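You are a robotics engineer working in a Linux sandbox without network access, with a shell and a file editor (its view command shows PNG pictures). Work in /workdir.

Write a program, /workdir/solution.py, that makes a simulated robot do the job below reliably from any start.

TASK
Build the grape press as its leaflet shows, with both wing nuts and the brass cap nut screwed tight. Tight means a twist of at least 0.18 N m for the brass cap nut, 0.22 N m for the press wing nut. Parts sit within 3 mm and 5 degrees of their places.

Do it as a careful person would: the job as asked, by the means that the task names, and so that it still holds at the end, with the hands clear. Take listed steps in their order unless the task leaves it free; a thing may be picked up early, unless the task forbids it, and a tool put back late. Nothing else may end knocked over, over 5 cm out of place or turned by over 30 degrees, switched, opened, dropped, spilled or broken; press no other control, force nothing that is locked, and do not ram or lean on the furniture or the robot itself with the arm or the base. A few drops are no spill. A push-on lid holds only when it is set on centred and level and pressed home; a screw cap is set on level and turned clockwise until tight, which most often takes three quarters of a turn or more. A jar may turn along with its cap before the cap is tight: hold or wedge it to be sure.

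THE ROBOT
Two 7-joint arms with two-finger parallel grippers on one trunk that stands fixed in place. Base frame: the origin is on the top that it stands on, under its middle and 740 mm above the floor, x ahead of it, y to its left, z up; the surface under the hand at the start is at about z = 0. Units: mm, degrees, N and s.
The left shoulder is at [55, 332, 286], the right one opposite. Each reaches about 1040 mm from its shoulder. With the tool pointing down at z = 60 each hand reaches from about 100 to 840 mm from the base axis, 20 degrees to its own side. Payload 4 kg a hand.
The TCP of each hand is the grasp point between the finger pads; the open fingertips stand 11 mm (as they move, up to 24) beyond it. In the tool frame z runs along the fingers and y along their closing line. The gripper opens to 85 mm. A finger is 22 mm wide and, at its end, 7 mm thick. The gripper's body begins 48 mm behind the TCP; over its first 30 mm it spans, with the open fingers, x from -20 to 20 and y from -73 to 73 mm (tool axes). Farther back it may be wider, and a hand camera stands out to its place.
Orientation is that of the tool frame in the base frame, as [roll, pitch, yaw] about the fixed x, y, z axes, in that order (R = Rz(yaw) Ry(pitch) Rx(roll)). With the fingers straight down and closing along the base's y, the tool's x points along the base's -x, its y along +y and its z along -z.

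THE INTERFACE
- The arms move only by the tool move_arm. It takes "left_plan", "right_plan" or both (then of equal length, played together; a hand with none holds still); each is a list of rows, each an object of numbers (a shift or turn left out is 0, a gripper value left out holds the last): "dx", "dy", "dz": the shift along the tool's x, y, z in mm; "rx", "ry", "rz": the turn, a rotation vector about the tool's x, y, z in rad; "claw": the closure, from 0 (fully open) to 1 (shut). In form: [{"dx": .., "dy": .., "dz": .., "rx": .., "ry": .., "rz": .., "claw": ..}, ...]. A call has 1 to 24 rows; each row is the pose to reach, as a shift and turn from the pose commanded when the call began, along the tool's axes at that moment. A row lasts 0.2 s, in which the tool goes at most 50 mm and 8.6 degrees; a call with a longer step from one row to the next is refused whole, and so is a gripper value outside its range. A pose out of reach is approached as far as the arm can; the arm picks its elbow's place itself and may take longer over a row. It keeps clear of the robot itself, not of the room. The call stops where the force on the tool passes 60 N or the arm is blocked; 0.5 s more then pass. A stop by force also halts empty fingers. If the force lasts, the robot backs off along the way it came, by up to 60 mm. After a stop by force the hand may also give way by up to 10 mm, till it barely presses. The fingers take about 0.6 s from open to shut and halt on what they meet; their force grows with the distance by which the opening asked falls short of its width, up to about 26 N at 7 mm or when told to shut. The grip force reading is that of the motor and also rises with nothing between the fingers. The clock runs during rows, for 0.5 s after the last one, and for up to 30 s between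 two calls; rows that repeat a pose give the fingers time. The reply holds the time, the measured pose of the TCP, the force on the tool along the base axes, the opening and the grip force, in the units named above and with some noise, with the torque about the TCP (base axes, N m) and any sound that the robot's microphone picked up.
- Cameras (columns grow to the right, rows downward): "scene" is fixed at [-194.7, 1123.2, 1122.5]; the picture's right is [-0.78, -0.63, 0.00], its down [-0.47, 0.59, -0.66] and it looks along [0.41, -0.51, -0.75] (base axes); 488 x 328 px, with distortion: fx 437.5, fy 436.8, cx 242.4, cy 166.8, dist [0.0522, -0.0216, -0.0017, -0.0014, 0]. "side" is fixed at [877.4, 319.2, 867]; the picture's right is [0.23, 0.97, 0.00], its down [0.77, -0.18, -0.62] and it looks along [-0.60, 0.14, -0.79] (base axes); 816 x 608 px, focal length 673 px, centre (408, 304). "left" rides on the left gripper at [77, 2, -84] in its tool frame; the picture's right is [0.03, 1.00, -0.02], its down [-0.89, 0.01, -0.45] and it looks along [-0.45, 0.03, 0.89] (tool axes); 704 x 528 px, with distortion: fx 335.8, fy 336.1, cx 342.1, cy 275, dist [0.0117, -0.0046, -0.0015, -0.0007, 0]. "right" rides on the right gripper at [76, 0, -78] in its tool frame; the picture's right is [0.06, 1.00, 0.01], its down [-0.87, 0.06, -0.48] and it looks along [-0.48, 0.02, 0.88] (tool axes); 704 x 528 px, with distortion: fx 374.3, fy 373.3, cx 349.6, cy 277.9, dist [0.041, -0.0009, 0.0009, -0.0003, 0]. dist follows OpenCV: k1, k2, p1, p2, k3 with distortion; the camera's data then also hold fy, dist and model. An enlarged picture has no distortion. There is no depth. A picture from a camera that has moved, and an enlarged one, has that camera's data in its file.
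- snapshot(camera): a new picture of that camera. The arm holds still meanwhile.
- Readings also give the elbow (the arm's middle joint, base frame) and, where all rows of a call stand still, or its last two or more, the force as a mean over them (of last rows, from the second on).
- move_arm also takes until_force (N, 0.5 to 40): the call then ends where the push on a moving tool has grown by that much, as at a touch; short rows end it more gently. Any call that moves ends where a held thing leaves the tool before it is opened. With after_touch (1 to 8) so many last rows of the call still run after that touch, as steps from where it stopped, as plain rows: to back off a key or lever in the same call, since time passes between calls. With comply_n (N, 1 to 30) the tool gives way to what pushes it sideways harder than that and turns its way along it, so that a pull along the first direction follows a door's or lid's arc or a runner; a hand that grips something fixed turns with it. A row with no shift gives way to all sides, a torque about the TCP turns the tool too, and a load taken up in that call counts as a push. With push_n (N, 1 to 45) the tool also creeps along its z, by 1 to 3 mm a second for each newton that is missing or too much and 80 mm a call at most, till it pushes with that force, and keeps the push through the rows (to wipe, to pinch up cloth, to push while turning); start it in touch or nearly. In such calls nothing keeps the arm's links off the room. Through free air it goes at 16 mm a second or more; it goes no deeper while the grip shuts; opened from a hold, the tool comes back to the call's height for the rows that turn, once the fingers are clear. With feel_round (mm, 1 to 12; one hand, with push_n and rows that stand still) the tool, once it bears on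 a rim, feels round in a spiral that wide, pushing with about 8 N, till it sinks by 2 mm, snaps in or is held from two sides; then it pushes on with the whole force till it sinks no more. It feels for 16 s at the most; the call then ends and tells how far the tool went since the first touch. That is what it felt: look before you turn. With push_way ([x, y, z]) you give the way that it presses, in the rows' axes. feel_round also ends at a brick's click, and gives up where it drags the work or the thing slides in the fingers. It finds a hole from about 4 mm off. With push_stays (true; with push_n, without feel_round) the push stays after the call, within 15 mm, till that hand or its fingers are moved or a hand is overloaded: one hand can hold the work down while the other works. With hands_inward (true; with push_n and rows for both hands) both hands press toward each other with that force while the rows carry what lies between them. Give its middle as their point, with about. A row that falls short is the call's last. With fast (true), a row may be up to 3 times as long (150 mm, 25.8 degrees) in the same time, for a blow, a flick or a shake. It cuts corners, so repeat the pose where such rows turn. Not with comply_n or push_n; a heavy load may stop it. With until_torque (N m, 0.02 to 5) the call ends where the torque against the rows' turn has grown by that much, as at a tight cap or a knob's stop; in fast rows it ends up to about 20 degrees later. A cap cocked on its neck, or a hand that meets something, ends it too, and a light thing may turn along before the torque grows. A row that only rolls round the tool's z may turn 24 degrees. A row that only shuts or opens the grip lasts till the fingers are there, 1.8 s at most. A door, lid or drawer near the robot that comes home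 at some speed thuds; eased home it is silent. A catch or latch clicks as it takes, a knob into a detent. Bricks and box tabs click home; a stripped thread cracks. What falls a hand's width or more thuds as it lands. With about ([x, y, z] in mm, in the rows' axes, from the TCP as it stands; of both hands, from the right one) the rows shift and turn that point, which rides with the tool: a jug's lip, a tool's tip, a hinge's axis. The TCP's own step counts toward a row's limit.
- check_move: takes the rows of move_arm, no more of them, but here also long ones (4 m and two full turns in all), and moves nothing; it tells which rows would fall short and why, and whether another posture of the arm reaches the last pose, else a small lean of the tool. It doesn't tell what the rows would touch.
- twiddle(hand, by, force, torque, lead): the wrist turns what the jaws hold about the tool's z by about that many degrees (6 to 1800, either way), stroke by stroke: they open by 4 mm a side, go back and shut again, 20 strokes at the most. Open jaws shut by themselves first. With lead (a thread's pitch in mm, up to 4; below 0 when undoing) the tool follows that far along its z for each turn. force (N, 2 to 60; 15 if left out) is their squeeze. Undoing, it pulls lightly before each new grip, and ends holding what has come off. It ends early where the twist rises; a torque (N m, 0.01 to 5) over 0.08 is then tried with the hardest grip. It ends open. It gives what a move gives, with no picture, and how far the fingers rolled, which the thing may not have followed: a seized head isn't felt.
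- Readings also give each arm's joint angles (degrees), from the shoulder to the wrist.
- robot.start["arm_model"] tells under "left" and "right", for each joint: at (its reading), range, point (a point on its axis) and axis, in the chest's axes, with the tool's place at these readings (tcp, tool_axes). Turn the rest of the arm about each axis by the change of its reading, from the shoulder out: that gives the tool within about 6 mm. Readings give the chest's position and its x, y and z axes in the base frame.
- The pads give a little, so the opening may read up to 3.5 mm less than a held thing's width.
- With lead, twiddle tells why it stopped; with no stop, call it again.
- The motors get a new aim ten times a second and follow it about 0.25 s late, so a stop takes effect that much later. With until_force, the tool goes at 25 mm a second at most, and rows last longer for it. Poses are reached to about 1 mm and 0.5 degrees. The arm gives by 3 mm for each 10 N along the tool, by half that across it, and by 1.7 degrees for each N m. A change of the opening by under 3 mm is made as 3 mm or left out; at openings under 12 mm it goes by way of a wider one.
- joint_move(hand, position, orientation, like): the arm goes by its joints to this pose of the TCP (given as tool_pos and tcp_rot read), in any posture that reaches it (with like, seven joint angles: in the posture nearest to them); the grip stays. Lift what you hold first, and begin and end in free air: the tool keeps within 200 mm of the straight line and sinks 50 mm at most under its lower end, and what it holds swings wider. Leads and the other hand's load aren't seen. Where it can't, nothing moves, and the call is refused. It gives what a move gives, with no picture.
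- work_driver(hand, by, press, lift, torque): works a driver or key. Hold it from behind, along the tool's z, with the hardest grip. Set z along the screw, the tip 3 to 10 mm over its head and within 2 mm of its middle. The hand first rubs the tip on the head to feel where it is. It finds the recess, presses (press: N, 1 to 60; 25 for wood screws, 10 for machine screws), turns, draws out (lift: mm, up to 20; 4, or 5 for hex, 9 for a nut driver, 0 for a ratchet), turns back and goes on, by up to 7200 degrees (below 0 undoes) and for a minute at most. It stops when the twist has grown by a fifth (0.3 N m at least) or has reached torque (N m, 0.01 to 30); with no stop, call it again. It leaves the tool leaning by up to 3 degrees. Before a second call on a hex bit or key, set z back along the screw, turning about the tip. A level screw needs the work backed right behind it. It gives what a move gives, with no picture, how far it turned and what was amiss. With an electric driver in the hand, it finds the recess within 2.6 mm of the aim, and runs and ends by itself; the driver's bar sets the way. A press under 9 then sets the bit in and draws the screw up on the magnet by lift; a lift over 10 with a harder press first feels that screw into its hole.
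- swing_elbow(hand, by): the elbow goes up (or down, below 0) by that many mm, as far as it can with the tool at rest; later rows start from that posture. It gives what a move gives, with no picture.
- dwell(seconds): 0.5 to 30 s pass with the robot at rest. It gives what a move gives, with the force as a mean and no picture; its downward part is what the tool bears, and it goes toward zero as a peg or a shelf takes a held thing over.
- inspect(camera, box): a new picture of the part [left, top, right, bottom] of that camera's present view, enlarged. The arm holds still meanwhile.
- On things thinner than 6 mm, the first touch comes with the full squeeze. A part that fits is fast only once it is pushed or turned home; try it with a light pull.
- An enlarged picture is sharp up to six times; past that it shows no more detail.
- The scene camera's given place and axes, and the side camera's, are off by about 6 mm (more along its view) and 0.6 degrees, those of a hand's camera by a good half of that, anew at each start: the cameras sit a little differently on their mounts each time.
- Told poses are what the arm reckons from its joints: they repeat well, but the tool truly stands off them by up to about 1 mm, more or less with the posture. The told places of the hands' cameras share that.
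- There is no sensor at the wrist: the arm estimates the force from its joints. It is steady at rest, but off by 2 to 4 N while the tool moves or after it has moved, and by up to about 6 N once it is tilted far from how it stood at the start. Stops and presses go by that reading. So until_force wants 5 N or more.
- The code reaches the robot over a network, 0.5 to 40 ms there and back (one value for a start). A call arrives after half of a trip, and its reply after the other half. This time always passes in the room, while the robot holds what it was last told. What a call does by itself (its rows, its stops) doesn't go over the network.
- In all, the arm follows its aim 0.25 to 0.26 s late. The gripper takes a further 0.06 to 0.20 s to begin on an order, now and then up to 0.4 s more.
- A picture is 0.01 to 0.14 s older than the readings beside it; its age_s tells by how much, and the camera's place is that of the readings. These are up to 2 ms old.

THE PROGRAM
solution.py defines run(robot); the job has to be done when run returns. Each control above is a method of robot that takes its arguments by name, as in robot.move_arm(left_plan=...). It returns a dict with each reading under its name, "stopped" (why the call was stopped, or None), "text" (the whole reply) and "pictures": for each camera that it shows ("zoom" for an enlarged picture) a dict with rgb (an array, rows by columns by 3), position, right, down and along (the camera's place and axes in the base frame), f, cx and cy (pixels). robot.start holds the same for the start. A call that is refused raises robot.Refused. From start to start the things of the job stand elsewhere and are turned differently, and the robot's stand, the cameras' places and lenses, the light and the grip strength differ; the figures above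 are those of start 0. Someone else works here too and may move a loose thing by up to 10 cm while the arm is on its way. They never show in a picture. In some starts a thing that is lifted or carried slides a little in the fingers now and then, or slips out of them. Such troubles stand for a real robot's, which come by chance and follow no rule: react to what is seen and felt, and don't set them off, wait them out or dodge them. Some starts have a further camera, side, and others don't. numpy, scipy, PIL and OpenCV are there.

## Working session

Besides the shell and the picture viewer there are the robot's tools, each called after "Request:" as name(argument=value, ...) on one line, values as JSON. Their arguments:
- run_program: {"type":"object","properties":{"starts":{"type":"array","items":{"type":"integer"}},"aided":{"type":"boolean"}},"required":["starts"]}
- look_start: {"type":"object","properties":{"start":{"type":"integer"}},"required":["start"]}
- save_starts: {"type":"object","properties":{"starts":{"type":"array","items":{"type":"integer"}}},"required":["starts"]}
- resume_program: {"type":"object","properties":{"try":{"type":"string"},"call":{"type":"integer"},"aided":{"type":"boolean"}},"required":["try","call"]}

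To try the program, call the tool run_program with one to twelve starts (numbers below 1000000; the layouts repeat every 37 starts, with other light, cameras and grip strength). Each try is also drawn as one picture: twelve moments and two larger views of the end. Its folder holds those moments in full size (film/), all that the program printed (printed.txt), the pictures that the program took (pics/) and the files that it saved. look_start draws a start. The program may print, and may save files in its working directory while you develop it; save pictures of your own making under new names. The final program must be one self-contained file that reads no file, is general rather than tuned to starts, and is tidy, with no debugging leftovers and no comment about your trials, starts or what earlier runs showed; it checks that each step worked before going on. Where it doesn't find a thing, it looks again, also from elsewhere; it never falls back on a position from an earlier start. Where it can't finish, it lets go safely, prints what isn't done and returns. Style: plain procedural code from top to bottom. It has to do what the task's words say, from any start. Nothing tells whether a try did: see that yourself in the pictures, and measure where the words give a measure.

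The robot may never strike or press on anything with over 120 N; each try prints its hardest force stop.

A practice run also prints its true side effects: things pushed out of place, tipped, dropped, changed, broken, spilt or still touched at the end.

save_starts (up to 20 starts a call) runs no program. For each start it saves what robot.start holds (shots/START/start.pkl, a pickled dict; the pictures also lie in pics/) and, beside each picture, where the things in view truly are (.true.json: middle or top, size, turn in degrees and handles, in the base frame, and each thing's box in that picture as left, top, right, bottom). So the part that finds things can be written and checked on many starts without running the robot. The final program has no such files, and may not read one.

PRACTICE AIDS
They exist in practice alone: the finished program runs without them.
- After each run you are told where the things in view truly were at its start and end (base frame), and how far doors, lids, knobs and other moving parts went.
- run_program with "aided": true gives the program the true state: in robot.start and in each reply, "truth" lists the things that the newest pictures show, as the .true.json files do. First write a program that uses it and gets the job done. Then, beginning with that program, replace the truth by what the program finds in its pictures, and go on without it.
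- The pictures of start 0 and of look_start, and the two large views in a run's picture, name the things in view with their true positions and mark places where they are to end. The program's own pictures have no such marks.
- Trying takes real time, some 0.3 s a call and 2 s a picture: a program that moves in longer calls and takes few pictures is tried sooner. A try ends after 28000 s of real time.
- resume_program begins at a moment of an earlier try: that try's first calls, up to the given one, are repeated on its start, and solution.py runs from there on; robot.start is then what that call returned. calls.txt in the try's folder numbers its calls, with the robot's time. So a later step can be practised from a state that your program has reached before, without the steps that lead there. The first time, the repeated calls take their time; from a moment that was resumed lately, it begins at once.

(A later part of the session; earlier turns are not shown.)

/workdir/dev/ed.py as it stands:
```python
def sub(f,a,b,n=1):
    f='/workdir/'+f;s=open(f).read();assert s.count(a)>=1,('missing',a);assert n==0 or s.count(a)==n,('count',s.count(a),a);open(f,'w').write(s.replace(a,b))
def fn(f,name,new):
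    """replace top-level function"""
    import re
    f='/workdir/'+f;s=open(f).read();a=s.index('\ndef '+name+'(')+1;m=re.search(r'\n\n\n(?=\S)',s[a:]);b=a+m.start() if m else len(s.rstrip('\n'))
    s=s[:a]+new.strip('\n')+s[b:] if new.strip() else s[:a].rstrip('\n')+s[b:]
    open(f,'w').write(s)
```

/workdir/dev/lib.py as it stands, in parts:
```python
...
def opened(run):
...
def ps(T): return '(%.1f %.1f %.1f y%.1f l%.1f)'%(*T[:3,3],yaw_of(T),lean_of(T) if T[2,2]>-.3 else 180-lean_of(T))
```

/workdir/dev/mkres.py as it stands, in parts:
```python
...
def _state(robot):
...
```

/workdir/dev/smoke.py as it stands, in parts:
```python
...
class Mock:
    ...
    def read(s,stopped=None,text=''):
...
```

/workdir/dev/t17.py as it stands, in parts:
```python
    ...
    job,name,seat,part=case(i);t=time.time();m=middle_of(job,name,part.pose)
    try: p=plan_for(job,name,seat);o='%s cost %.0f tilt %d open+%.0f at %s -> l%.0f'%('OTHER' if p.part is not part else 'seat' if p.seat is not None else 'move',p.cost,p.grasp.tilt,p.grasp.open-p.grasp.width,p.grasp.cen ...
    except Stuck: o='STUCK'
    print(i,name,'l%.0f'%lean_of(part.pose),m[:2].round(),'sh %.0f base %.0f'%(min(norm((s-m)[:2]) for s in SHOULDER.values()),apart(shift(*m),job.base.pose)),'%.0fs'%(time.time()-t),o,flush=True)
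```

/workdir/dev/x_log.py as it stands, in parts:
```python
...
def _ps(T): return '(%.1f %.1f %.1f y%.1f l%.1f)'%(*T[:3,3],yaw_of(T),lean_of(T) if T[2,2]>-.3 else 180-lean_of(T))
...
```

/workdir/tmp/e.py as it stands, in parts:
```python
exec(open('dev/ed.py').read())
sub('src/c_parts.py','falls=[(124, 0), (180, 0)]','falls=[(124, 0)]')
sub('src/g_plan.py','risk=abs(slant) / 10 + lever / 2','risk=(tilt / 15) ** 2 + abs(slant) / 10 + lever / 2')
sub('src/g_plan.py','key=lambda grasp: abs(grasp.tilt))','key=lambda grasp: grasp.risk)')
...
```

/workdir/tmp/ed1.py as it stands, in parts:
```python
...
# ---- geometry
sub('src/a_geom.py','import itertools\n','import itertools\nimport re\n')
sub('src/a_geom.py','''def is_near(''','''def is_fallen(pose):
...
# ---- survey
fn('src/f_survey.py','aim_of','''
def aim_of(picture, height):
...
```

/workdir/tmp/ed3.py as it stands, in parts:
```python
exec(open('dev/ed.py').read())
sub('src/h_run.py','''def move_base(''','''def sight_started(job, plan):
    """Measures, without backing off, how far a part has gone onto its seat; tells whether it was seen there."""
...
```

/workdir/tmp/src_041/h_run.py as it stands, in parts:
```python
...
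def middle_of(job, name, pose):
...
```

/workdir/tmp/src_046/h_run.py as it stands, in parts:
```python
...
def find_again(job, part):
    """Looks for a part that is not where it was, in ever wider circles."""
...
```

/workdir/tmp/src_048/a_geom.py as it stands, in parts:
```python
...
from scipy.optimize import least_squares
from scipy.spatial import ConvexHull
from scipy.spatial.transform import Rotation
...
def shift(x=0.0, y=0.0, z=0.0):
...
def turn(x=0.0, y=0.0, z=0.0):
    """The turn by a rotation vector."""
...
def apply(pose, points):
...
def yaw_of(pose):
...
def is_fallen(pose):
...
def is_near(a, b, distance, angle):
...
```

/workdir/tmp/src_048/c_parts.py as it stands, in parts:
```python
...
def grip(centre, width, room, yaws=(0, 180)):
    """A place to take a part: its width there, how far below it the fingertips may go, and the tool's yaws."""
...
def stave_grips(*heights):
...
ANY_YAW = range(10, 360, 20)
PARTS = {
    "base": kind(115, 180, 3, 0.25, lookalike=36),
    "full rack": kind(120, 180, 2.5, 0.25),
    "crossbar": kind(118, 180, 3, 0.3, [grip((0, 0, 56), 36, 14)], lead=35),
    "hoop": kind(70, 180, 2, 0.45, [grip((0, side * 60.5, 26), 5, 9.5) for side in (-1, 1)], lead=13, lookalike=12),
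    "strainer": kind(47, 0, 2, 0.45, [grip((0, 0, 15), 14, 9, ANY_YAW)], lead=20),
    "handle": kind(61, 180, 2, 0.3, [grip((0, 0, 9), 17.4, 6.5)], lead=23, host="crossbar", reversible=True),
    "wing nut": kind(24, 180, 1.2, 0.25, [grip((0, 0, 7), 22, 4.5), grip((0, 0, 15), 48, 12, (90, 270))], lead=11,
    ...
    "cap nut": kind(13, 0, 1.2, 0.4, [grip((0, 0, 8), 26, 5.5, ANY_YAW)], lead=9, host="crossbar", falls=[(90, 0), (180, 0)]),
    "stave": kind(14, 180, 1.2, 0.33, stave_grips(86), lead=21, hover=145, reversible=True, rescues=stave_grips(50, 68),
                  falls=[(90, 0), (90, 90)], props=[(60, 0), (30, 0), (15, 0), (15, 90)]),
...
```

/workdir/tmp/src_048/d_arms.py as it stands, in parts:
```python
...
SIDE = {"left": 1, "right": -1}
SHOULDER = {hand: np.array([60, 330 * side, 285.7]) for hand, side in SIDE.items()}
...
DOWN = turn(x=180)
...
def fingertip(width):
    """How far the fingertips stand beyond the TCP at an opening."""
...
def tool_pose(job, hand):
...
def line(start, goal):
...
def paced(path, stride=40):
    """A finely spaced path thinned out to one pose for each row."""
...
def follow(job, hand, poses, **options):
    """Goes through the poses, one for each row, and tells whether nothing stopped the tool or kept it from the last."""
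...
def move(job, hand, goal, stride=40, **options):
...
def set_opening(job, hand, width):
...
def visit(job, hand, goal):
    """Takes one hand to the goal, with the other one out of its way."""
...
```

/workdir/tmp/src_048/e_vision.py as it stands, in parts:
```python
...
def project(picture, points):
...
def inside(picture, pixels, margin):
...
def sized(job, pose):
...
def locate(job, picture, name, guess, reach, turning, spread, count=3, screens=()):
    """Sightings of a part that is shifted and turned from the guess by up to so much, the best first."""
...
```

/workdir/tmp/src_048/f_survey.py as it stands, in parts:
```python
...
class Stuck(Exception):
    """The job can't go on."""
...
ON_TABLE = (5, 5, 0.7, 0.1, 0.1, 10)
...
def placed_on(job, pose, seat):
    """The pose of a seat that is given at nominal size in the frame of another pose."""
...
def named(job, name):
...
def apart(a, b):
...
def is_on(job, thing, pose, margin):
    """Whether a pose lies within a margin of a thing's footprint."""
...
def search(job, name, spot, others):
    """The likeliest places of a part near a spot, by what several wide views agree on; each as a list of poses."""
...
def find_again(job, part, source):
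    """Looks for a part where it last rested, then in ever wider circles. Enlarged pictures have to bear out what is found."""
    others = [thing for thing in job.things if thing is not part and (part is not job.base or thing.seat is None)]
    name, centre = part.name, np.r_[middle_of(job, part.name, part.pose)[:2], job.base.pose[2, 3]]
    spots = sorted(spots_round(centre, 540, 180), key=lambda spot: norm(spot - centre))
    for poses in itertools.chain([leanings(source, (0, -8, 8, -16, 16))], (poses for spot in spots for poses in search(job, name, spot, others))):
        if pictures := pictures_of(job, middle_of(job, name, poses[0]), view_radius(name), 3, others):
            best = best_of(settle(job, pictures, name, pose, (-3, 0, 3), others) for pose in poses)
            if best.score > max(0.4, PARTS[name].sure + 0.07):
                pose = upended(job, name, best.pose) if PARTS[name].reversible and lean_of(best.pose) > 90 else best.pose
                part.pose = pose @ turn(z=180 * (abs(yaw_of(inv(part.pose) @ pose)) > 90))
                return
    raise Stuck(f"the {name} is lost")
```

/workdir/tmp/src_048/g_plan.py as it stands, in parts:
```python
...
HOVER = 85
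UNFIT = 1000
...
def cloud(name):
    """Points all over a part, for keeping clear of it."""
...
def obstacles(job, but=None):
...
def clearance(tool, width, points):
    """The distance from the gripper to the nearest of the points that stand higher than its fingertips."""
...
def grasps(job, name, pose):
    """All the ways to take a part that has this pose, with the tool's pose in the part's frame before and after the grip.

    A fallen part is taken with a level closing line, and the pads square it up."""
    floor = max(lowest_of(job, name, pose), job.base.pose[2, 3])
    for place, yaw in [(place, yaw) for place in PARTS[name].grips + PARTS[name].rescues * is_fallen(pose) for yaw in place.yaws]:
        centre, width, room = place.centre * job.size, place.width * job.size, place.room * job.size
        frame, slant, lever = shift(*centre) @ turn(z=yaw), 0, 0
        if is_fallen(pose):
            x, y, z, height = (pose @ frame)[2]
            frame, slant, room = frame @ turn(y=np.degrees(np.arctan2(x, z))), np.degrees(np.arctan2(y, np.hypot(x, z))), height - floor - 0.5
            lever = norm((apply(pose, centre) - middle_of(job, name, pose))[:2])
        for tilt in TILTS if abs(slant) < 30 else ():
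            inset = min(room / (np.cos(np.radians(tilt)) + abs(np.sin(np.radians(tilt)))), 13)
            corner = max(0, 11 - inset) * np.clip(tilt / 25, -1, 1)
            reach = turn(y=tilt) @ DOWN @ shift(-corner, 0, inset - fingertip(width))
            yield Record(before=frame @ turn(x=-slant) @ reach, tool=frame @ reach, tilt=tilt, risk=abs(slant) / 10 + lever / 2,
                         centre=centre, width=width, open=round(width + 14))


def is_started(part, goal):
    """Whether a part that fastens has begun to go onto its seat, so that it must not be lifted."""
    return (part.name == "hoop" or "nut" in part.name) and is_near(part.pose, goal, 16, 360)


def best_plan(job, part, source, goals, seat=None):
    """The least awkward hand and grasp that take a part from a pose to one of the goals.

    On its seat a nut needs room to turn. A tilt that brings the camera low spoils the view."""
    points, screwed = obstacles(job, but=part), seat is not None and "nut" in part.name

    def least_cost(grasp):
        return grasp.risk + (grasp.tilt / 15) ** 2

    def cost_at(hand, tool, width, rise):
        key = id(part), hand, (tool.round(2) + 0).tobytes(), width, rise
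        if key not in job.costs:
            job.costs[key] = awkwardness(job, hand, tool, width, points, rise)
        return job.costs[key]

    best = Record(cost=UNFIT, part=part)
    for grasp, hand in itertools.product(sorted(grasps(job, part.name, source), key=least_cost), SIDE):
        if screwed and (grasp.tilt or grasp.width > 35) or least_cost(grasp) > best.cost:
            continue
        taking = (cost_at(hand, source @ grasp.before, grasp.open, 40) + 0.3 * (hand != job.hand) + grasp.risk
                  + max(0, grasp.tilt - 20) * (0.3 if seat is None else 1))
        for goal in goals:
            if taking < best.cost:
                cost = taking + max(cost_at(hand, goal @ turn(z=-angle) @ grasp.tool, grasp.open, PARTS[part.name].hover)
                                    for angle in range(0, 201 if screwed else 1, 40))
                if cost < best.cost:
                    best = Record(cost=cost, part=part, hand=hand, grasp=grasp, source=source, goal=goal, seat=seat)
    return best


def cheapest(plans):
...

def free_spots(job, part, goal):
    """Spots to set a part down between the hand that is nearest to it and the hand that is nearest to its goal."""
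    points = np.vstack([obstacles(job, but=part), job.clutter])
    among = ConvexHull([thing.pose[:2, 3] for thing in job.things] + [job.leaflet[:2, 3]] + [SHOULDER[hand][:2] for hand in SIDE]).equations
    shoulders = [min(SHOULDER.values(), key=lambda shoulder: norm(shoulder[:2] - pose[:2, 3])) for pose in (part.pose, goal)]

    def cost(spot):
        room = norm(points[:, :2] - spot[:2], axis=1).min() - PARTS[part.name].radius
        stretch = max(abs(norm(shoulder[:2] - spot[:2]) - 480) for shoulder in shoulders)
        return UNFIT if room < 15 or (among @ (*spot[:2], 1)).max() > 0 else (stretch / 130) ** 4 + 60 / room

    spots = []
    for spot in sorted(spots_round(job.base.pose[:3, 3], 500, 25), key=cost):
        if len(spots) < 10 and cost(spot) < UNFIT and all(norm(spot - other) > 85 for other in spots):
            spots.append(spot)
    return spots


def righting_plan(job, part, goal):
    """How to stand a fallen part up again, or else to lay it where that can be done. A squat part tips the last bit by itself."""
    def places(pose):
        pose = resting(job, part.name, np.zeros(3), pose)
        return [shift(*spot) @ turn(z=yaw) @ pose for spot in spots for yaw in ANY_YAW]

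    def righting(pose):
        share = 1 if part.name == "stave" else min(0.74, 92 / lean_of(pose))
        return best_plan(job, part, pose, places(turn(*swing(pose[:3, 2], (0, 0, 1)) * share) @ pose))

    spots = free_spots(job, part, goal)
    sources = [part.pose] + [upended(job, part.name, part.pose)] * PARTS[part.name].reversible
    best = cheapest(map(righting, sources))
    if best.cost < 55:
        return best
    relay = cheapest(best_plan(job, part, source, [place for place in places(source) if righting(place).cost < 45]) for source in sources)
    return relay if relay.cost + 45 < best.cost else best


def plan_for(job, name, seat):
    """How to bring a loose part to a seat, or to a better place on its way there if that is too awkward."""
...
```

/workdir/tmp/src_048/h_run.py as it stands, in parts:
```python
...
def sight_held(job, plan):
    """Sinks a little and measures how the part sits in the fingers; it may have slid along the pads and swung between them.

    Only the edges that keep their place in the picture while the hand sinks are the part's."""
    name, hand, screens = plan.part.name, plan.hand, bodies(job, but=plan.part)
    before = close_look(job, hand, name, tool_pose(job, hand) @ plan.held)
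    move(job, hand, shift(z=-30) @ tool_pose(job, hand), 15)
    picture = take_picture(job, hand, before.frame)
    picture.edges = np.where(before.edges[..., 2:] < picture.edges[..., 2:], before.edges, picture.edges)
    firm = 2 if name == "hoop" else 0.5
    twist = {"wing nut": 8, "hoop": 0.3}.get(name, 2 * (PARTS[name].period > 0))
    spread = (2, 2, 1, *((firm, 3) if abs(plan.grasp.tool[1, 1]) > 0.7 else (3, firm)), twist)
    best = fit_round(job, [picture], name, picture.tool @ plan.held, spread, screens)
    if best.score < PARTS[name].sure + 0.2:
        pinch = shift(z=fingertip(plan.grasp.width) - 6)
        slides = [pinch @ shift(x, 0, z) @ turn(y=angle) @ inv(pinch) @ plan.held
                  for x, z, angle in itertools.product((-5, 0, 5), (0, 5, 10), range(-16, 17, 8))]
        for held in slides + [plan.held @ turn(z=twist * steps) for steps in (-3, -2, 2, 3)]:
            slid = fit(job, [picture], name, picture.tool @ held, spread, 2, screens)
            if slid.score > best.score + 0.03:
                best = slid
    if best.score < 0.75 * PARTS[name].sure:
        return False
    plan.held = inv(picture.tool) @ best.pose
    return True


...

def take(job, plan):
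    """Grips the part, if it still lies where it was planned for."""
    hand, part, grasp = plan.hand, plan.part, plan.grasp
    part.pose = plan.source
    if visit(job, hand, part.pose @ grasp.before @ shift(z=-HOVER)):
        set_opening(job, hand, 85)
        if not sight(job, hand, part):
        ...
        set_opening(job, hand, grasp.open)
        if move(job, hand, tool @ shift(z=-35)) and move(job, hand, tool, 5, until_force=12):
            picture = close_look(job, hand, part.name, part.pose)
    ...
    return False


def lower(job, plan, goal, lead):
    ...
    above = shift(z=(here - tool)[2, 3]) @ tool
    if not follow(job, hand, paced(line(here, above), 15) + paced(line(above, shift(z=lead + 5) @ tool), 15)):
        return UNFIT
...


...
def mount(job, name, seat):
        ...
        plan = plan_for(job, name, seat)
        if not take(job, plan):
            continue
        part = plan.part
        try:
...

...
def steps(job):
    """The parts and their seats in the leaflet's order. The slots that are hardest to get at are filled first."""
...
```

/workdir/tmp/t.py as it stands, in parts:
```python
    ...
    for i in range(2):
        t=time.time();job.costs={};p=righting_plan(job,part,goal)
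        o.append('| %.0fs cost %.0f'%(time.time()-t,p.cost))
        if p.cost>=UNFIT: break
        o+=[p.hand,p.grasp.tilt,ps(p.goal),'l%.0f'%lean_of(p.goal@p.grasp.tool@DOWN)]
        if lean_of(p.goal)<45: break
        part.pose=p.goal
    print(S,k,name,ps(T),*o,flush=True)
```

```bash
cd /workdir && python3 - <<'E'
exec(open('dev/ed.py').read())
sub('src/a_geom.py','from scipy.spatial import ConvexHull','from scipy.spatial import ConvexHull, KDTree')
sub('src/c_parts.py','''lead=23, host="crossbar", reversible=True),''','''lead=23, host="crossbar", reversible=True,
                   falls=[(90, 0)], rescues=[grip((x, 0, 9), 17.4, 6.5) for x in (-28, 28)]),''')
sub('src/c_parts.py','rescues=stave_grips(50, 68)','rescues=stave_grips(20, 35, 50, 65)')
sub('src/g_plan.py','''def is_started(part, goal):''','''def presses(job, name, pose):
    """The ways to set the shut fingertips on the top of a part, in the form of grasps."""
    points = apply(sized(job, pose), cloud(name))
    for centre in apply(sized(job, pose), np.unique([place.centre for place in PARTS[name].grips + PARTS[name].rescues], axis=0)):
        top = shift(*centre[:2], points[norm((points - centre)[:, :2], axis=1) < 18, 2].max())
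        for yaw, tilt in itertools.product(ANY_YAW, TILTS):
            tool = inv(pose) @ top @ turn(z=yaw) @ turn(y=tilt) @ DOWN @ shift(-11 * np.sign(tilt), 0, -fingertip(0))
            yield Record(before=tool, tool=tool, tilt=tilt, risk=norm(centre - points.mean(0)) / 10, width=0, open=0)


def is_started(part, goal):''')
sub('src/g_plan.py','def best_plan(job, part, source, goals, seat=None):','def best_plan(job, part, source, goals, seat=None, ways=grasps):')
sub('src/g_plan.py','sorted(grasps(job, part.name, source), key=least_cost)','sorted(ways(job, part.name, source), key=least_cost)')
sub('src/g_plan.py','''def free_spots(job, part, goal):''','''def table_bounds(job):
    """The lines round the area that is surely table."""
    return ConvexHull([thing.pose[:2, 3] for thing in job.things] + [job.leaflet[:2, 3]] + [SHOULDER[hand][:2] for hand in SIDE]).equations


def free_spots(job, part, goal):''')
sub('src/g_plan.py','''    points = np.vstack([obstacles(job, but=part), job.clutter])
    among = ConvexHull([thing.pose[:2, 3] for thing in job.things] + [job.leaflet[:2, 3]] + [SHOULDER[hand][:2] for hand in SIDE]).equations
''','''    points, bounds = np.vstack([obstacles(job, but=part), job.clutter]), table_bounds(job)
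''')
sub('src/g_plan.py','(among @ (*spot[:2], 1))','(bounds @ (*spot[:2], 1))')
sub('src/g_plan.py','''def righting_plan(job, part, goal):''','''def drag_plan(job, part):
    """How to drag a part that can't be gripped over the table, to where it has more room."""
    points, own = np.vstack([obstacles(job, but=part), job.clutter]), apply(sized(job, part.pose), cloud(part.name))
    tree, bounds = KDTree(points), table_bounds(job)

    def cost(pull):
        end = own.mean(0) + pull
        gap = tree.query(np.linspace(own + pull / 10, own + pull, 30))[0].min()
        return 10 / gap + 500 / norm((points - end)[:, :2], axis=1).min() + max(0, *bounds @ (*end[:2], 1)) / 3

    pulls = sorted([apply(turn(z=yaw), (length, 0, 0)) for yaw in ANY_YAW for length in (50, 100)], key=cost)
    return best_plan(job, part, part.pose, [shift(*pull) @ part.pose for pull in pulls[:2]], ways=presses)


def righting_plan(job, part, goal):''')
sub('src/h_run.py','''def take(job, plan):''','''def drag(job, plan):
    """Presses the shut fingertips on the part and pulls it along."""
    hand, start, end = plan.hand, plan.source @ plan.grasp.tool, plan.goal @ plan.grasp.tool
    if visit(job, hand, start @ shift(z=-HOVER)):
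        set_opening(job, hand, 0)
        if move(job, hand, start @ shift(z=-3), 5, until_force=12):
            follow(job, hand, [start] * 5 + paced(line(start, end), 6), push_n=9, push_way=(-start[2, :3]).tolist())
        move(job, hand, tool_pose(job, hand) @ shift(z=-HOVER), 25)
        set_opening(job, hand, 85)
    job.failed.append((hand, start))
    find_again(job, plan.part, plan.goal)


def take(job, plan):''')
E
cat > dev/x_drag.py <<'E'
def run(robot):
    job=_state(robot)
    for i in range(2):
        plan=plan_for(job,*steps(job)[1]);assert take(job,plan)
        spot=free_spots(job,plan.part,job.base.pose)[0];h=plan.hand
        move(job,h,shift(z=40)@tool_pose(job,h),12)
        visit(job,h,shift(*spot+(0,0,95))@turn(z=np.degrees(np.arctan2(*(spot-SHOULDER[h])[1::-1])))@turn(y=-25*(i==0),x=15*(i==1))@DOWN);set_opening(job,h,60);move(job,h,shift(z=90)@tool_pose(job,h))
        src=plan.part.pose;plan.part.pose=shift(*spot);find_again(job,plan.part,src)
    for part in [t for t in job.things if is_fallen(t.pose)]+[named(job,n)[0] for n in('washer','handle','cap nut','wing nut')]:
        global TILTS
        for TILTS in ((0,-10,10),(-32,32)):
            plan=drag_plan(job,part)
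            if plan.cost>=UNFIT: print('no plan',part.name);continue
            print('DRAG',part.name,_ps(part.pose),'->',_ps(plan.goal),'tilt',plan.grasp.tilt,'cost %.1f'%plan.cost)
            drag(job,plan);print('  RESULT',_ps(part.pose))
        TILTS=(0, -10, 10, -20, 20, -32, 32, -40, 40, -48, 48, -56)
E
python3 dev/mkres.py 048_start63 0 dev/x_drag.py
```

```text
1766 solution.py
resume at call 65
```

Request:
resume_program(try="048_start63", call=65)

```text
start 63: the program ran to its end; ended at 279 s after 48 calls; force stops 0; side effects: none; picture: runs/049_start63/film.png
truly, at the start (base frame, mm): grape press base middle [184.0, 550.0, 88.0], turned -4.0 degrees; strainer disc middle [-15.0, 514.0, 7.0], turned 114.0 degrees; oak stave middle [-12.0, 756.0, 53.0], turned 122.0 degrees; oak stave middle [22.0, 778.0, 53.0], turned 122.0 degrees; oak stave middle [55.0, 799.0, 53.0], turned 122.0 degrees; oak stave middle [89.0, 820.0, 53.0], turned 122.0 degrees; oak stave middle [123.0, 841.0, 53.0], turned 122.0 degrees; oak stave middle [22.0, 704.0, 53.0], turned 122.0 degrees; oak stave middle [55.0, 725.0, 53.0], turned 122.0 degrees; oak stave middle [89.0, 746.0, 53.0], turned 122.0 degrees; oak stave middle [122.0, 767.0, 53.0], turned 122.0 degrees; oak stave middle [156.0, 789.0, 53.0], turned 125.0 degrees; basket hoop middle [418.0, 380.0, 12.0], turned 3.0 degrees; press crossbar middle [439.0, 867.0, 44.0], turned 149.0 degrees; spindle handle middle [416.0, 514.0, 3.0], turned 65.0 degrees; thick washer middle [270.0, 384.0, 0.0], turned -27.0 degrees
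truly, at the end (base frame, mm): grape press base middle [184.0, 550.0, 88.0], turned -4.0 degrees; strainer disc middle [-15.0, 514.0, 7.0], turned 114.0 degrees; oak stave middle [-12.0, 756.0, 53.0], turned 122.0 degrees; oak stave middle [22.0, 778.0, 53.0], turned 122.0 degrees; oak stave middle [56.0, 799.0, 53.0], turned 122.0 degrees; oak stave middle [89.0, 820.0, 53.0], turned 122.0 degrees; oak stave middle [123.0, 841.0, 53.0], turned 122.0 degrees; oak stave middle [224.0, 822.0, 1.0], turned 159.0 degrees; oak stave middle [55.0, 725.0, 53.0], turned 122.0 degrees; oak stave middle [89.0, 746.0, 53.0], turned 122.0 degrees; oak stave middle [123.0, 767.0, 53.0], turned 122.0 degrees; oak stave middle [156.0, 789.0, 53.0], turned 125.0 degrees; basket hoop middle [418.0, 380.0, 12.0], turned 3.0 degrees; press crossbar middle [439.0, 867.0, 44.0], turned 149.0 degrees; spindle handle middle [416.0, 514.0, 3.0], turned 65.0 degrees; thick washer middle [270.0, 384.0, 0.0], turned -27.0 degrees
```

```bash
cd /workdir && grep -v '^ *$' runs/049_start63/printed.txt | cut -c1-220 | tail -32
```

```text
[t165 w93 p0] TAKE stave (20.3 701.3 6.0 y-57.0 l1.5) left cost 0.7 w 26 tilt 0 (22.1 702.8 97.4 y33.0 l1.5) -> (239.1 556.6 116.7 y176.4 l0.0)
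   sight p0 True 0.69 sh 0.87 [-0.6  0.1 -0.4] [ 0.4  0.3 -0.7]
   guide p1 0.68 sh 0.66 [ 0.2  0.  -0.6] [ 0.   0.  -0.4]
   took t174.6 True w 0.1 23.2 [0.2, -0.6, 0.3]
[t197 w128 p5]   NOTE search [ 20. 702.] p2 0.15/0.9 [ 23 703  58] L3
[t266 w212 p12]   NOTE search [310. 760.] p5 0.72/1.0 [290 747   2] L90 p9 0.67/1.0 [290 747   1] L90
[t266 w212 p12]   found again stave (316.6 785.5 1.5 y-34.8 l90.0)
[t266 w213 p12] TAKE stave (263.0 708.3 1.5 y-34.8 l90.0) left cost 23.8 w 26 tilt 32 (292.1 750.2 23.3 y55.2 l32.0) -> (338.5 840.6 48.1 y-14.8 l58.0)
   sight p12 True 0.73 sh 1.00 [0.3 0.7 1. ] [-0.1 -0.  -0. ]
   guide p13 0.02 sh 1.00 [ 0.3 -0.6 -1.6] [ 0.1 -2.3  0. ]
   took t279.2 False w 14.1 0.0 [0.6, -0.2, 0.4]
CRASH Traceback (most recent call last):
  File "solution.py", line 1760, in run
    try: _run(_R(robot))
         ~~~~^^^^^^^^^^^
  File "solution.py", line 1665, in run
    plan=plan_for(job,*steps(job)[1]);assert take(job,plan)
                                             ~~~~^^^^^^^^^^
AssertionError
[t279 w223 p14] END
```

```bash
cd /workdir && python3 - <<'E'
exec(open('dev/ed.py').read())
sub('dev/x_drag.py','''        plan=plan_for(job,*steps(job)[1]);assert take(job,plan)
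''','''        job.costs={}
        for t in named(job,'stave'):
            if not is_fallen(t.pose):
                plan=best_plan(job,t,t.pose,[t.pose])
                if plan.cost<10 and take(job,plan): break
''')
E
python3 dev/mkres.py 048_start63 0 dev/x_drag.py
```

```text
1770 solution.py
resume at call 65
```

Request:
resume_program(try="048_start63", call=65)

```text
start 63: the program ran to its end; ended at 1198 s after 346 calls; force stops 0; side effects: none; picture: runs/050_start63/film.png
truly, at the start (base frame, mm): grape press base middle [184.0, 550.0, 88.0], turned -4.0 degrees; strainer disc middle [-15.0, 514.0, 7.0], turned 114.0 degrees; oak stave middle [-12.0, 756.0, 53.0], turned 122.0 degrees; oak stave middle [22.0, 778.0, 53.0], turned 122.0 degrees; oak stave middle [55.0, 799.0, 53.0], turned 122.0 degrees; oak stave middle [89.0, 820.0, 53.0], turned 122.0 degrees; oak stave middle [123.0, 841.0, 53.0], turned 122.0 degrees; oak stave middle [22.0, 704.0, 53.0], turned 122.0 degrees; oak stave middle [55.0, 725.0, 53.0], turned 122.0 degrees; oak stave middle [89.0, 746.0, 53.0], turned 122.0 degrees; oak stave middle [122.0, 767.0, 53.0], turned 122.0 degrees; oak stave middle [156.0, 789.0, 53.0], turned 125.0 degrees; basket hoop middle [418.0, 380.0, 12.0], turned 3.0 degrees; press crossbar middle [439.0, 867.0, 44.0], turned 149.0 degrees; spindle handle middle [416.0, 514.0, 3.0], turned 65.0 degrees; thick washer middle [270.0, 384.0, 0.0], turned -27.0 degrees
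truly, at the end (base frame, mm): grape press base middle [184.0, 550.0, 88.0], turned -4.0 degrees; strainer disc middle [-15.0, 514.0, 7.0], turned 114.0 degrees; oak stave middle [-12.0, 756.0, 53.0], turned 122.0 degrees; oak stave middle [22.0, 778.0, 53.0], turned 122.0 degrees; oak stave middle [55.0, 799.0, 53.0], turned 122.0 degrees; oak stave middle [89.0, 820.0, 53.0], turned 122.0 degrees; oak stave middle [123.0, 841.0, 53.0], turned 122.0 degrees; oak stave middle [288.0, 829.0, 1.0], turned 140.0 degrees; oak stave middle [55.0, 725.0, 53.0], turned 122.0 degrees; oak stave middle [89.0, 746.0, 53.0], turned 122.0 degrees; oak stave middle [122.0, 767.0, 53.0], turned 122.0 degrees; oak stave middle [296.0, 698.0, 9.0], turned -130.0 degrees; basket hoop middle [387.0, 382.0, 12.0], turned 3.0 degrees; press crossbar middle [439.0, 867.0, 44.0], turned 149.0 degrees; spindle handle middle [374.0, 587.0, 3.0], turned 62.0 degrees; thick washer middle [270.0, 384.0, 0.0], turned -27.0 degrees
```

```bash
cd /workdir && grep -v '^ *$' runs/050_start63/printed.txt | grep -e DRAG -e RESULT -e send -e 'no plan' -e CRASH -e Error -e thud | cut -c1-220 | tail -52
```

```text
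DRAG stave (256.0 714.2 2.9 y-39.2 l90.0) -> (273.1 761.2 2.9 y-39.2 l90.0) tilt 0 cost 0.1
  RESULT (329.0 823.9 1.6 y-39.1 l89.4)
DRAG stave (329.0 823.9 1.6 y-39.1 l89.4) -> (311.9 870.9 1.6 y-39.1 l89.4) tilt -32 cost 9.2
  RESULT (260.1 788.9 2.2 y-35.7 l90.0)
DRAG stave (393.6 612.6 10.6 y65.3 l90.0) -> (361.5 650.9 10.6 y65.3 l90.0) tilt 0 cost 0.1
  RESULT (296.2 704.9 9.5 y-4.7 l90.0)
DRAG stave (296.2 704.9 9.5 y-4.7 l90.0) -> (252.9 729.9 9.5 y-4.7 l90.0) tilt -32 cost 9.2
  RESULT (258.5 727.5 11.7 y-55.8 l90.0)
DRAG washer (304.7 238.8 -3.0 y0.0 l0.0) -> (321.8 285.8 -3.0 y0.0 l0.0) tilt 0 cost 0.5
  RESULT (320.3 284.7 -2.9 y-0.0 l0.0)
DRAG washer (320.3 284.7 -2.9 y-0.0 l0.0) -> (352.4 246.4 -2.9 y-0.0 l0.0) tilt -32 cost 11.2
  RESULT (352.7 242.3 -4.6 y-1.3 l2.5)
DRAG handle (414.6 513.9 -3.6 y64.7 l0.0) -> (371.3 538.9 -3.6 y64.7 l0.0) tilt 0 cost 0.7
  RESULT (372.7 538.9 -3.5 y61.4 l0.0)
DRAG handle (372.7 538.9 -3.5 y61.4 l0.0) -> (372.7 588.9 -3.5 y61.4 l0.0) tilt -32 cost 10.0
  RESULT (373.0 586.1 -3.4 y62.0 l0.0)
DRAG cap nut (226.0 285.8 -3.0 y0.0 l0.0) -> (275.3 294.5 -3.0 y0.0 l0.0) tilt 0 cost 0.4
  RESULT (274.5 293.6 -3.3 y-0.0 l0.0)
DRAG cap nut (274.5 293.6 -3.3 y-0.0 l0.0) -> (225.3 302.3 -3.3 y-0.0 l0.0) tilt -32 cost 9.2
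  RESULT (228.5 303.4 -2.9 y0.0 l1.4)
DRAG wing nut (185.2 216.8 -3.0 y23.2 l0.0) -> (98.6 166.8 -3.0 y23.2 l0.0) tilt 0 cost 0.1
  RESULT (163.7 223.5 12.1 y104.4 l56.0)
DRAG wing nut (163.7 223.5 12.1 y104.4 l56.0) -> (77.1 173.5 12.1 y104.4 l56.0) tilt -32 cost 9.5
  RESULT (156.8 216.1 -0.8 y132.7 l0.0)
```

```bash
cd /workdir && python3 - <<'E'
exec(open('dev/lib.py').read())
job,L,pic=opened('050_start63');h=named(job,'hoop')[0]
for n in range(len(L['pics'])):
    p=pic(n)
    if inside(p,project(p,h.pose[:3,3]),10):
        b=locate(job,p,'hoop',h.pose,45,5,ON_TABLE,2)[0]
        if b.score>.4: print(n,ps(b.pose),'%.2f'%b.score,end='; ')
E
grep -v '^ *$' runs/050_start63/printed.txt | grep -e DRAG -e 'found ag' | cut -c1-90 | head -24
```

```text
17 (417.2 380.6 -3.7 y69.6 l0.0) 0.71; 19 (416.2 380.2 -3.8 y58.0 l0.0) 0.66; 57 (386.0 381.6 -4.3 y80.6 l0.0) 0.61; 67 (386.0 381.8 -4.2 y75.9 l0.0) 0.60; [t265 w119 p12]   found again stave (256.0 714.2 2.9 y-39.2 l90.0)
[t374 w242 p24]   found again stave (393.6 612.6 10.6 y65.3 l90.0)
DRAG stave (256.0 714.2 2.9 y-39.2 l90.0) -> (273.1 761.2 2.9 y-39.2 l90.0) tilt 0 cost 0.
[t408 w272 p27]   found again stave (329.0 823.9 1.6 y-39.1 l89.4)
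DRAG stave (329.0 823.9 1.6 y-39.1 l89.4) -> (311.9 870.9 1.6 y-39.1 l89.4) tilt -32 cost 
[t448 w307 p30]   found again stave (260.1 788.9 2.2 y-35.7 l90.0)
DRAG stave (393.6 612.6 10.6 y65.3 l90.0) -> (361.5 650.9 10.6 y65.3 l90.0) tilt 0 cost 0.
[t483 w338 p33]   found again stave (296.2 704.9 9.5 y-4.7 l90.0)
DRAG stave (296.2 704.9 9.5 y-4.7 l90.0) -> (252.9 729.9 9.5 y-4.7 l90.0) tilt -32 cost 9.
[t520 w371 p36]   found again stave (258.5 727.5 11.7 y-55.8 l90.0)
DRAG washer (304.7 238.8 -3.0 y0.0 l0.0) -> (321.8 285.8 -3.0 y0.0 l0.0) tilt 0 cost 0.5
[t581 w418 p39]   found again washer (320.3 284.7 -2.9 y-0.0 l0.0)
DRAG washer (320.3 284.7 -2.9 y-0.0 l0.0) -> (352.4 246.4 -2.9 y-0.0 l0.0) tilt -32 cost 1
[t632 w459 p42]   found again washer (352.7 242.3 -4.6 y-1.3 l2.5)
DRAG handle (414.6 513.9 -3.6 y64.7 l0.0) -> (371.3 538.9 -3.6 y64.7 l0.0) tilt 0 cost 0.7
[t684 w502 p45]   found again handle (372.7 538.9 -3.5 y61.4 l0.0)
DRAG handle (372.7 538.9 -3.5 y61.4 l0.0) -> (372.7 588.9 -3.5 y61.4 l0.0) tilt -32 cost 1
[t728 w540 p48]   found again handle (373.0 586.1 -3.4 y62.0 l0.0)
DRAG cap nut (226.0 285.8 -3.0 y0.0 l0.0) -> (275.3 294.5 -3.0 y0.0 l0.0) tilt 0 cost 0.4
[t794 w589 p51]   found again cap nut (274.5 293.6 -3.3 y-0.0 l0.0)
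DRAG cap nut (274.5 293.6 -3.3 y-0.0 l0.0) -> (225.3 302.3 -3.3 y-0.0 l0.0) tilt -32 cost 
[t848 w631 p54]   found again cap nut (228.5 303.4 -2.9 y0.0 l1.4)
DRAG wing nut (185.2 216.8 -3.0 y23.2 l0.0) -> (98.6 166.8 -3.0 y23.2 l0.0) tilt 0 cost 0.
[t1010 w783 p64]   found again wing nut (163.7 223.5 12.1 y104.4 l56.0)
```

```bash
cd /workdir && python3 - <<'E'
exec(open('dev/lib.py').read())
job,L,pic=opened('050_start63');h=named(job,'hoop')[0];P=apply(sized(job,h.pose),cloud('hoop'))
print(sorted((round(min(clearance(T,85,P) for T in line(m[4],m[6])[::20]),1),m[8]) for m in L['moves'])[:4])
print([(m[8],m[6][:3,3].round()) for m in L['moves'] if m[6][2,3]<100 and apart(m[6],h.pose)<200])
E
grep -h -B1 -A3 'sight.*False' runs/041_*/printed.txt | grep -e TAKE -e 'found again' | cut -c1-110 | head -20
```

```text
[(np.float64(20.0), 0), (np.float64(20.0), 0), (np.float64(20.0), 1), (np.float64(20.0), 1)]
[(36, array([305., 239.,  32.])), (36, array([322., 286.,  27.])), (39, array([323., 281.,  33.])), (39, array([356., 246.,  28.])), (39, array([384., 209.,  92.])), (42, array([415., 513.,  36.])), (42, array([374., 539.,  33.])), (45, array([376., 536.,  38.])), (48, array([276., 296.,  36.])), (51, array([279., 292.,  42.]))]
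[t217 w312 p37]   found again strainer (84.8 226.3 -6.5 y0.1 l0.0)
[t217 w313 p37] TAKE strainer (84.8 226.3 -6.5 y0.1 l0.0) right cost 5.9 w 14 tool (86.2 223.9 25.5 y-59.9 l20
[t692 w824 p117] TAKE washer (230.0 -302.6 -3.1 y0.0 l0.0) left cost 0.3 w 26 tool (230.0 -302.6 22.3 y40.0 l0
[t714 w837 p119]   found again washer (163.1 -334.0 -3.8 y-0.0 l0.0)
[t714 w838 p119] TAKE washer (163.1 -334.0 -3.8 y-0.0 l0.0) left cost 5.6 w 26 tool (164.3 -334.0 23.5 y-0.0 l
[t988 w1261 p154]   found again wing nut (191.9 168.5 -8.6 y39.7 l0.0)
[t988 w1261 p154] TAKE wing nut (191.9 168.5 -8.6 y39.7 l0.0) right cost 0.5 w 23 tool (191.9 168.5 17.7 y39.7
[t1126 w1562 p179]   found again handle (398.1 2.3 -2.2 y74.4 l0.0)
[t1126 w1562 p179] TAKE handle (398.1 2.3 -2.2 y74.4 l0.0) left cost 6.0 w 16 tool (397.6 0.5 26.0 y74.4 l20.0
```

```bash
cd /workdir && python3 - <<'E'
import re,glob,collections
F=collections.defaultdict(list);T=collections.defaultdict(list)
for f in glob.glob('runs/048_*/printed.txt'):
    buf=[]
    for l in open(f):
        if l.startswith('#'): name=l.split(None,3)[3].strip()
        if 'NOTE search' in l: buf+=[(int(a),float(b)) for a,b in re.findall(r'p(\d+) ([\d.]+)/',l)]
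        if 'found again' in l or 'GAVE UP' in l:
            n=int(re.search(r' p(\d+)\]',l)[1]) if 'found' in l else None
            ps=[p for p,_ in buf]+[n]
            for (p,s),q in zip(buf,ps[1:]):
                if q is not None and q-p==3: (T if q==n else F)[name].append(s)
            buf=[]
for k in set(F)|set(T): print(k,'false',sorted(F[k])[-8:],'true',sorted(T[k])[:8])
E
```

```text
stave false [0.26, 0.31, 0.33, 0.33, 0.35, 0.36, 0.37, 0.39] true [0.43, 0.51, 0.52, 0.52, 0.55, 0.55, 0.55, 0.56]
handle false [0.01, 0.02] true [0.45, 0.53]
wing nut false [0.01, 0.01, 0.01, 0.01, 0.02, 0.02, 0.03, 0.04] true [0.48, 0.49, 0.53, 0.54, 0.57, 0.63, 0.71, 0.72]
cap nut false [0.01, 0.01, 0.01, 0.02] true [0.71, 0.82, 0.85, 0.87]
washer false [0.01, 0.01, 0.01, 0.01, 0.37, 0.39, 0.4, 0.47] true [0.53, 0.66, 0.67, 0.68, 0.73, 0.75, 0.77, 0.77]
```

```bash
cd /workdir && python3 - <<'E'
exec(open('dev/ed.py').read())
sub('src/f_survey.py','if best.score > max(0.4, PARTS[name].sure + 0.07):','if best.score > 0.4:')
sub('src/g_plan.py','''            yield Record(before=frame @ turn(x=-slant) @ reach, tool=frame @ reach, tilt=tilt, risk=abs(slant) / 10 + lever / 2,
                         centre=centre, width=width, open=round(width + 14))
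''','''            for play, risk in ((14, 0), (6, 20)):
                yield Record(before=frame @ turn(x=-slant) @ reach, tool=frame @ reach, tilt=tilt, centre=centre, width=width,
                             open=round(width + play), risk=risk + abs(slant) / 10 + lever / 2)
''')
sub('src/g_plan.py','''    if best.cost < 55:
        return best
''','''    if best.cost < 55 or best_plan(job, part, part.pose, [part.pose]).cost >= UNFIT:
        return best
''')
fn('src/g_plan.py','plan_for','''
def likenesses(name, pose, free=False):
    """The poses that are as good as this one for a part; a free one may have any turn."""
    return [pose @ turn(z=yaw) for yaw in (ANY_YAW if free or not PARTS[name].period else (0, 180))]


def with_relay(job, best, parts, goals, seat):
    """The plan, or a better one that first sets one of the parts down where another hand or grip can take it."""
    for part in sorted(parts, key=lambda part: part is not best.part):
        for spot in free_spots(job, part, goals[0])[:5] if best.cost > 16 else []:
            for place in [shift(*spot) @ turn(z=yaw) for yaw in range(0, max(PARTS[part.name].period, 1), 45)]:
                onward = best_plan(job, part, place, goals, seat).cost + 8
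                if onward < best.cost:
                    best = cheapest([best, dearer(best_plan(job, part, part.pose, likenesses(part.name, place)), onward)])
    return best


def plan_for(job, name, seat):
    """How to bring a loose part to a seat, or at least a step nearer to it. Parts that have gone astray come first."""
    def or_drag(plan):
        return plan if plan.cost < 80 else cheapest([plan, dearer(drag_plan(job, plan.part), 70)])

    goal, job.costs = placed_on(job, job.base.pose, seat), {}
    goals, loose = likenesses(name, goal, "nut" in name), [thing for thing in named(job, name) if thing.seat is None]
    loose = [part for part in loose if is_on(job, job.base, shift(*middle_of(job, name, part.pose)), 0)] or loose
    for part in loose:
        if is_fallen(part.pose) and (plan := or_drag(righting_plan(job, part, goal))).cost < UNFIT:
            return plan
        if is_started(part, goal):
            ends = [end for end in goals if "nut" in name or abs(yaw_of(inv(end) @ part.pose)) <= 90]
            return best_plan(job, part, part.pose, ends, seat)

    def urgency(part):
        return min([apart(part.pose, other.pose) for other in loose if other is not part] + [apart(part.pose, job.base.pose) - 90, 35])

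    plans = []
    for part in sorted(loose, key=urgency):
        plans.append(best_plan(job, part, part.pose, goals, seat))
        if plans[-1].cost < 7:
            break
    return or_drag(with_relay(job, cheapest(plans), loose, goals, seat))
''')
sub('src/g_plan.py','''def table_bounds(job):''','''def dearer(plan, extra):
    return Record(**vars(plan) | {"cost": plan.cost + extra})


def table_bounds(job):''')
sub('src/g_plan.py','''    return relay if relay.cost + 45 < best.cost else best''','''    return cheapest([best, dearer(relay, 45)])''')
sub('src/h_run.py','''        if not take(job, plan):
            continue
''','''        if plan.cost >= UNFIT:
            raise Stuck(f"the {name} is out of reach")
        if not plan.grasp.width:
            drag(job, plan)
            continue
        if not take(job, plan):
            continue
''')
sub('src/h_run.py','move(job, hand, shift(z=-30) @ tool_pose(job, hand), 15)','move(job, hand, shift(z=-30) @ tool_pose(job, hand), 15, until_force=15)')
sub('src/h_run.py','if move(job, hand, tool @ shift(z=-35)) and','if move(job, hand, tool @ shift(z=-35), until_force=15) and')
sub('src/h_run.py','paced(line(above, shift(z=lead + 5) @ tool), 15)):','paced(line(above, shift(z=lead + 5) @ tool), 15), until_force=15):')
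sub('dev/t17.py',"'OTHER' if p.part is not part else","'OTHER' if p.part is not part else 'DRAG' if not p.grasp.width else")
sub('dev/t17.py',"except Stuck:","except AttributeError:")
E
cat > dev/t18.py <<'E'
"""plans for logged out-of-reach cases"""
exec(open('/workdir/dev/lib.py').read())
for r,n,k in [(37,117,10),(40,253,17),(46,123,10),(52,287,16),(59,195,14),(63,71,5),(63,241,10)]:
    job,L,pic=opened('048_start%d'%r);job.failed=[]
    if n<len(L['pics']): job.things=[Record(name=a,pose=T,seat=None) for a,T in L['pics'][n]['things']];job.base=job.things[0]
    S=steps(job)
    for t in job.things[1:]: t.seat=next((s for a,s in S if a==t.name and is_near(t.pose,placed_on(job,job.base.pose,s),1,360)),None)
    name=S[k][0];F=[ps(t.pose) for t in named(job,name) if is_fallen(t.pose)]
    t=time.time();p=plan_for(job,*S[k])
    print(r,name,F,'%.0fs'%(time.time()-t),'cost %.0f'%p.cost,*((ps(p.source),p.hand,p.grasp.tilt,'w %.0f open %d'%(p.grasp.width,p.grasp.open),'->',ps(p.goal)) if p.cost<UNFIT else ()),flush=True)
E
(timeout 560 python3 dev/t17.py - 1 3 6 15 23 29 34 60 61 71 74 79 80 > tmp/mc1a.txt 2>&1 &) ; timeout 560 python3 dev/t18.py; sleep 60; cat tmp/mc1a.txt
```

```text
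37 stave [] 0s cost 4 (436.2 729.4 269.1 y-19.4 l0.2) left -10 w 9 open 23 -> (316.4 479.4 28.4 y-51.7 l0.1)
40 handle [] 0s cost 1 (346.6 -86.3 332.4 y66.0 l0.3) right 0 w 16 open 30 -> (306.1 -35.5 180.7 y84.2 l0.0)
46 stave [] 0s cost 1 (162.8 716.2 263.0 y-82.0 l0.3) left 0 w 10 open 24 -> (206.8 606.8 29.8 y-36.3 l0.0)
52 wing nut [] 0s cost 1 (440.2 287.1 332.3 y100.9 l0.2) left 0 w 22 open 36 -> (436.2 361.0 175.1 y138.9 l0.1)
59 washer [] 4s cost 84 (260.8 -25.7 111.2 y0.7 l3.2) left 0 w 0 open 0 -> (162.4 -8.3 111.2 y0.7 l3.2)
63 stave ['(211.9 589.2 33.7 y-3.2 l86.2)'] 2s cost 80 (211.9 589.2 33.7 y-3.2 l86.2) left 10 w 0 open 0 -> (298.5 539.2 33.7 y-3.2 l86.2)
63 stave ['(112.9 469.2 8.4 y40.7 l90.0)', '(211.7 587.8 34.1 y-8.7 l77.8)'] 3s cost 100 (211.7 587.8 34.1 y-8.7 l77.8) right -48 w 0 open 0 -> (276.0 511.2 34.1 y-8.7 l77.8)
1 stave l90 [283. 193.] sh 262 base 105 5s STUCK
3 wing nut l124 [ 412. -131.] sh 405 base 127 3s STUCK
6 stave l90 [180. 415.] sh 147 base 133 3s STUCK
15 handle l0 [286. -23.] sh 381 base 100 7s STUCK
23 stave l90 [189.  83.] sh 279 base 95 3s STUCK
29 handle l90 [433. 217.] sh 389 base 96 3s STUCK
34 stave l90 [153.  35.] sh 309 base 118 2s STUCK
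```

```bash
cd /workdir && pkill -f t17.py; python3 - <<'E'
exec(open('dev/ed.py').read())
sub('src/g_plan.py','cost_at(hand, source @ grasp.before, grasp.open, 40)','cost_at(hand, source @ grasp.before, grasp.open, 40 * (ways is grasps))')
sub('dev/t18.py','''    name=S[k][0];''','''    name=S[k][0];b=max([f for f in L['fits'] if n-3<=f[0]<n and f[1]==name and f[5]>.5],key=lambda f:f[4])
    for t in named(job,name):
        if t.pose[2,3]>240: t.pose=b[3]
    ''')
E
cat >> dev/t18.py <<'E'
    if r in(59,63) and n<200:
        part=p.part;P=obstacles(job,but=part);o=[]
        for g in grasps(job,name,part.pose):
            T=part.pose@g.before;o.append((min(c:=[clearance(X,g.open,P) for X in(T,T@shift(z=-42),T@shift(z=-85),shift(z=40)@T)]),np.round(c,1),g.tilt,g.open,g.centre,round(yaw_of(T))))
        for x in sorted(o,key=lambda x:-x[0])[:3]+sorted(o,key=lambda x:-x[1][0])[:3]: print('    ',*x[1:])
E
(timeout 560 python3 dev/t17.py - 1 3 6 15 23 29 34 60 61 74 79 80 71 > tmp/mc1a.txt 2>&1 &) ; timeout 560 python3 dev/t18.py; sleep 30; cat tmp/mc1a.txt
```

```text
37 stave ['(466.7 875.8 13.3 y-58.6 l90.9)'] 157s cost 71 (466.7 875.8 13.3 y-58.6 l90.9) left 10 w 0 open 0 -> (498.8 914.1 13.3 y-58.6 l90.9)
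40 handle [] 8s cost 83 (368.6 -106.8 -3.3 y52.1 l0.2) right 20 w 0 open 0 -> (467.1 -124.1 -3.3 y52.1 l0.2)
46 stave ['(214.6 775.2 8.0 y-162.7 l90.3)'] 1s cost 71 (214.6 775.2 8.0 y-162.7 l90.3) left 0 w 0 open 0 -> (248.8 681.3 8.0 y-162.7 l90.3)
52 wing nut ['(468.3 267.0 10.4 y91.3 l54.8)'] 1s cost 70 (468.3 267.0 10.4 y91.3 l54.8) left 0 w 0 open 0 -> (511.6 292.0 10.4 y91.3 l54.8)
59 washer [] 4s cost 77 (260.8 -25.7 111.2 y0.7 l3.2) left -20 w 0 open 0 -> (162.4 -8.3 111.2 y0.7 l3.2)
     [-1.2 18.  20.   2.2] -32 30 [0.   0.   5.65] 11
     [-1.2 18.  20.   2.2] 32 30 [0.   0.   5.65] -169
     [-1.3 13.9 20.   0.4] -20 30 [0.   0.   5.65] 11
     [-1.2 18.  20.   2.2] -32 30 [0.   0.   5.65] 11
     [-1.2 18.  20.   2.2] 32 30 [0.   0.   5.65] -169
     [-1.3 13.9 20.   0.4] -20 30 [0.   0.   5.65] 11
63 stave ['(211.9 589.2 33.7 y-3.2 l86.2)'] 3s cost 80 (211.9 589.2 33.7 y-3.2 l86.2) left 10 w 0 open 0 -> (298.5 539.2 33.7 y-3.2 l86.2)
     [-2.6 12.6 20.  -1.3] 48 32 [ 0.    0.   18.81] 87
     [-2.6  8.5 20.  -1.3] -40 32 [ 0.    0.   18.81] -93
     [-2.6 12.6 20.  -1.3] -48 32 [ 0.    0.   18.81] -93
     [-2.6  8.5 20.  -1.3] 40 32 [ 0.    0.   18.81] 87
     [-2.6 12.6 20.  -1.3] 48 32 [ 0.    0.   18.81] 87
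     [-2.6  8.5 20.  -1.3] -40 32 [ 0.    0.   18.81] -93
63 stave ['(112.9 469.2 8.4 y40.7 l90.0)', '(211.7 587.8 34.1 y-8.7 l77.8)'] 3s cost 100 (211.7 587.8 34.1 y-8.7 l77.8) right -48 w 0 open 0 -> (276.0 511.2 34.1 y-8.7 l77.8)
1 stave l90 [283. 193.] sh 262 base 105 6s STUCK
3 wing nut l124 [ 412. -131.] sh 405 base 127 3s STUCK
6 stave l90 [180. 415.] sh 147 base 133 3s STUCK
15 handle l0 [286. -23.] sh 381 base 100 8s STUCK
23 stave l90 [189.  83.] sh 279 base 95 3s STUCK
29 handle l90 [433. 217.] sh 389 base 96 4s STUCK
34 stave l90 [153.  35.] sh 309 base 118 2s STUCK
60 stave l90 [210. -87.] sh 285 base 107 140s move cost 84 tilt 32 open+6 at [ 0.  0. 87.] -> l0
61 stave l90 [374. 328.] sh 314 base 88 8s STUCK
74 stave l90 [285.  37.] sh 369 base 105 6s STUCK
79 stave l90 [374. 124.] sh 376 base 101 7s STUCK
80 handle l90 [394. 148.] sh 380 base 113 4s STUCK
```

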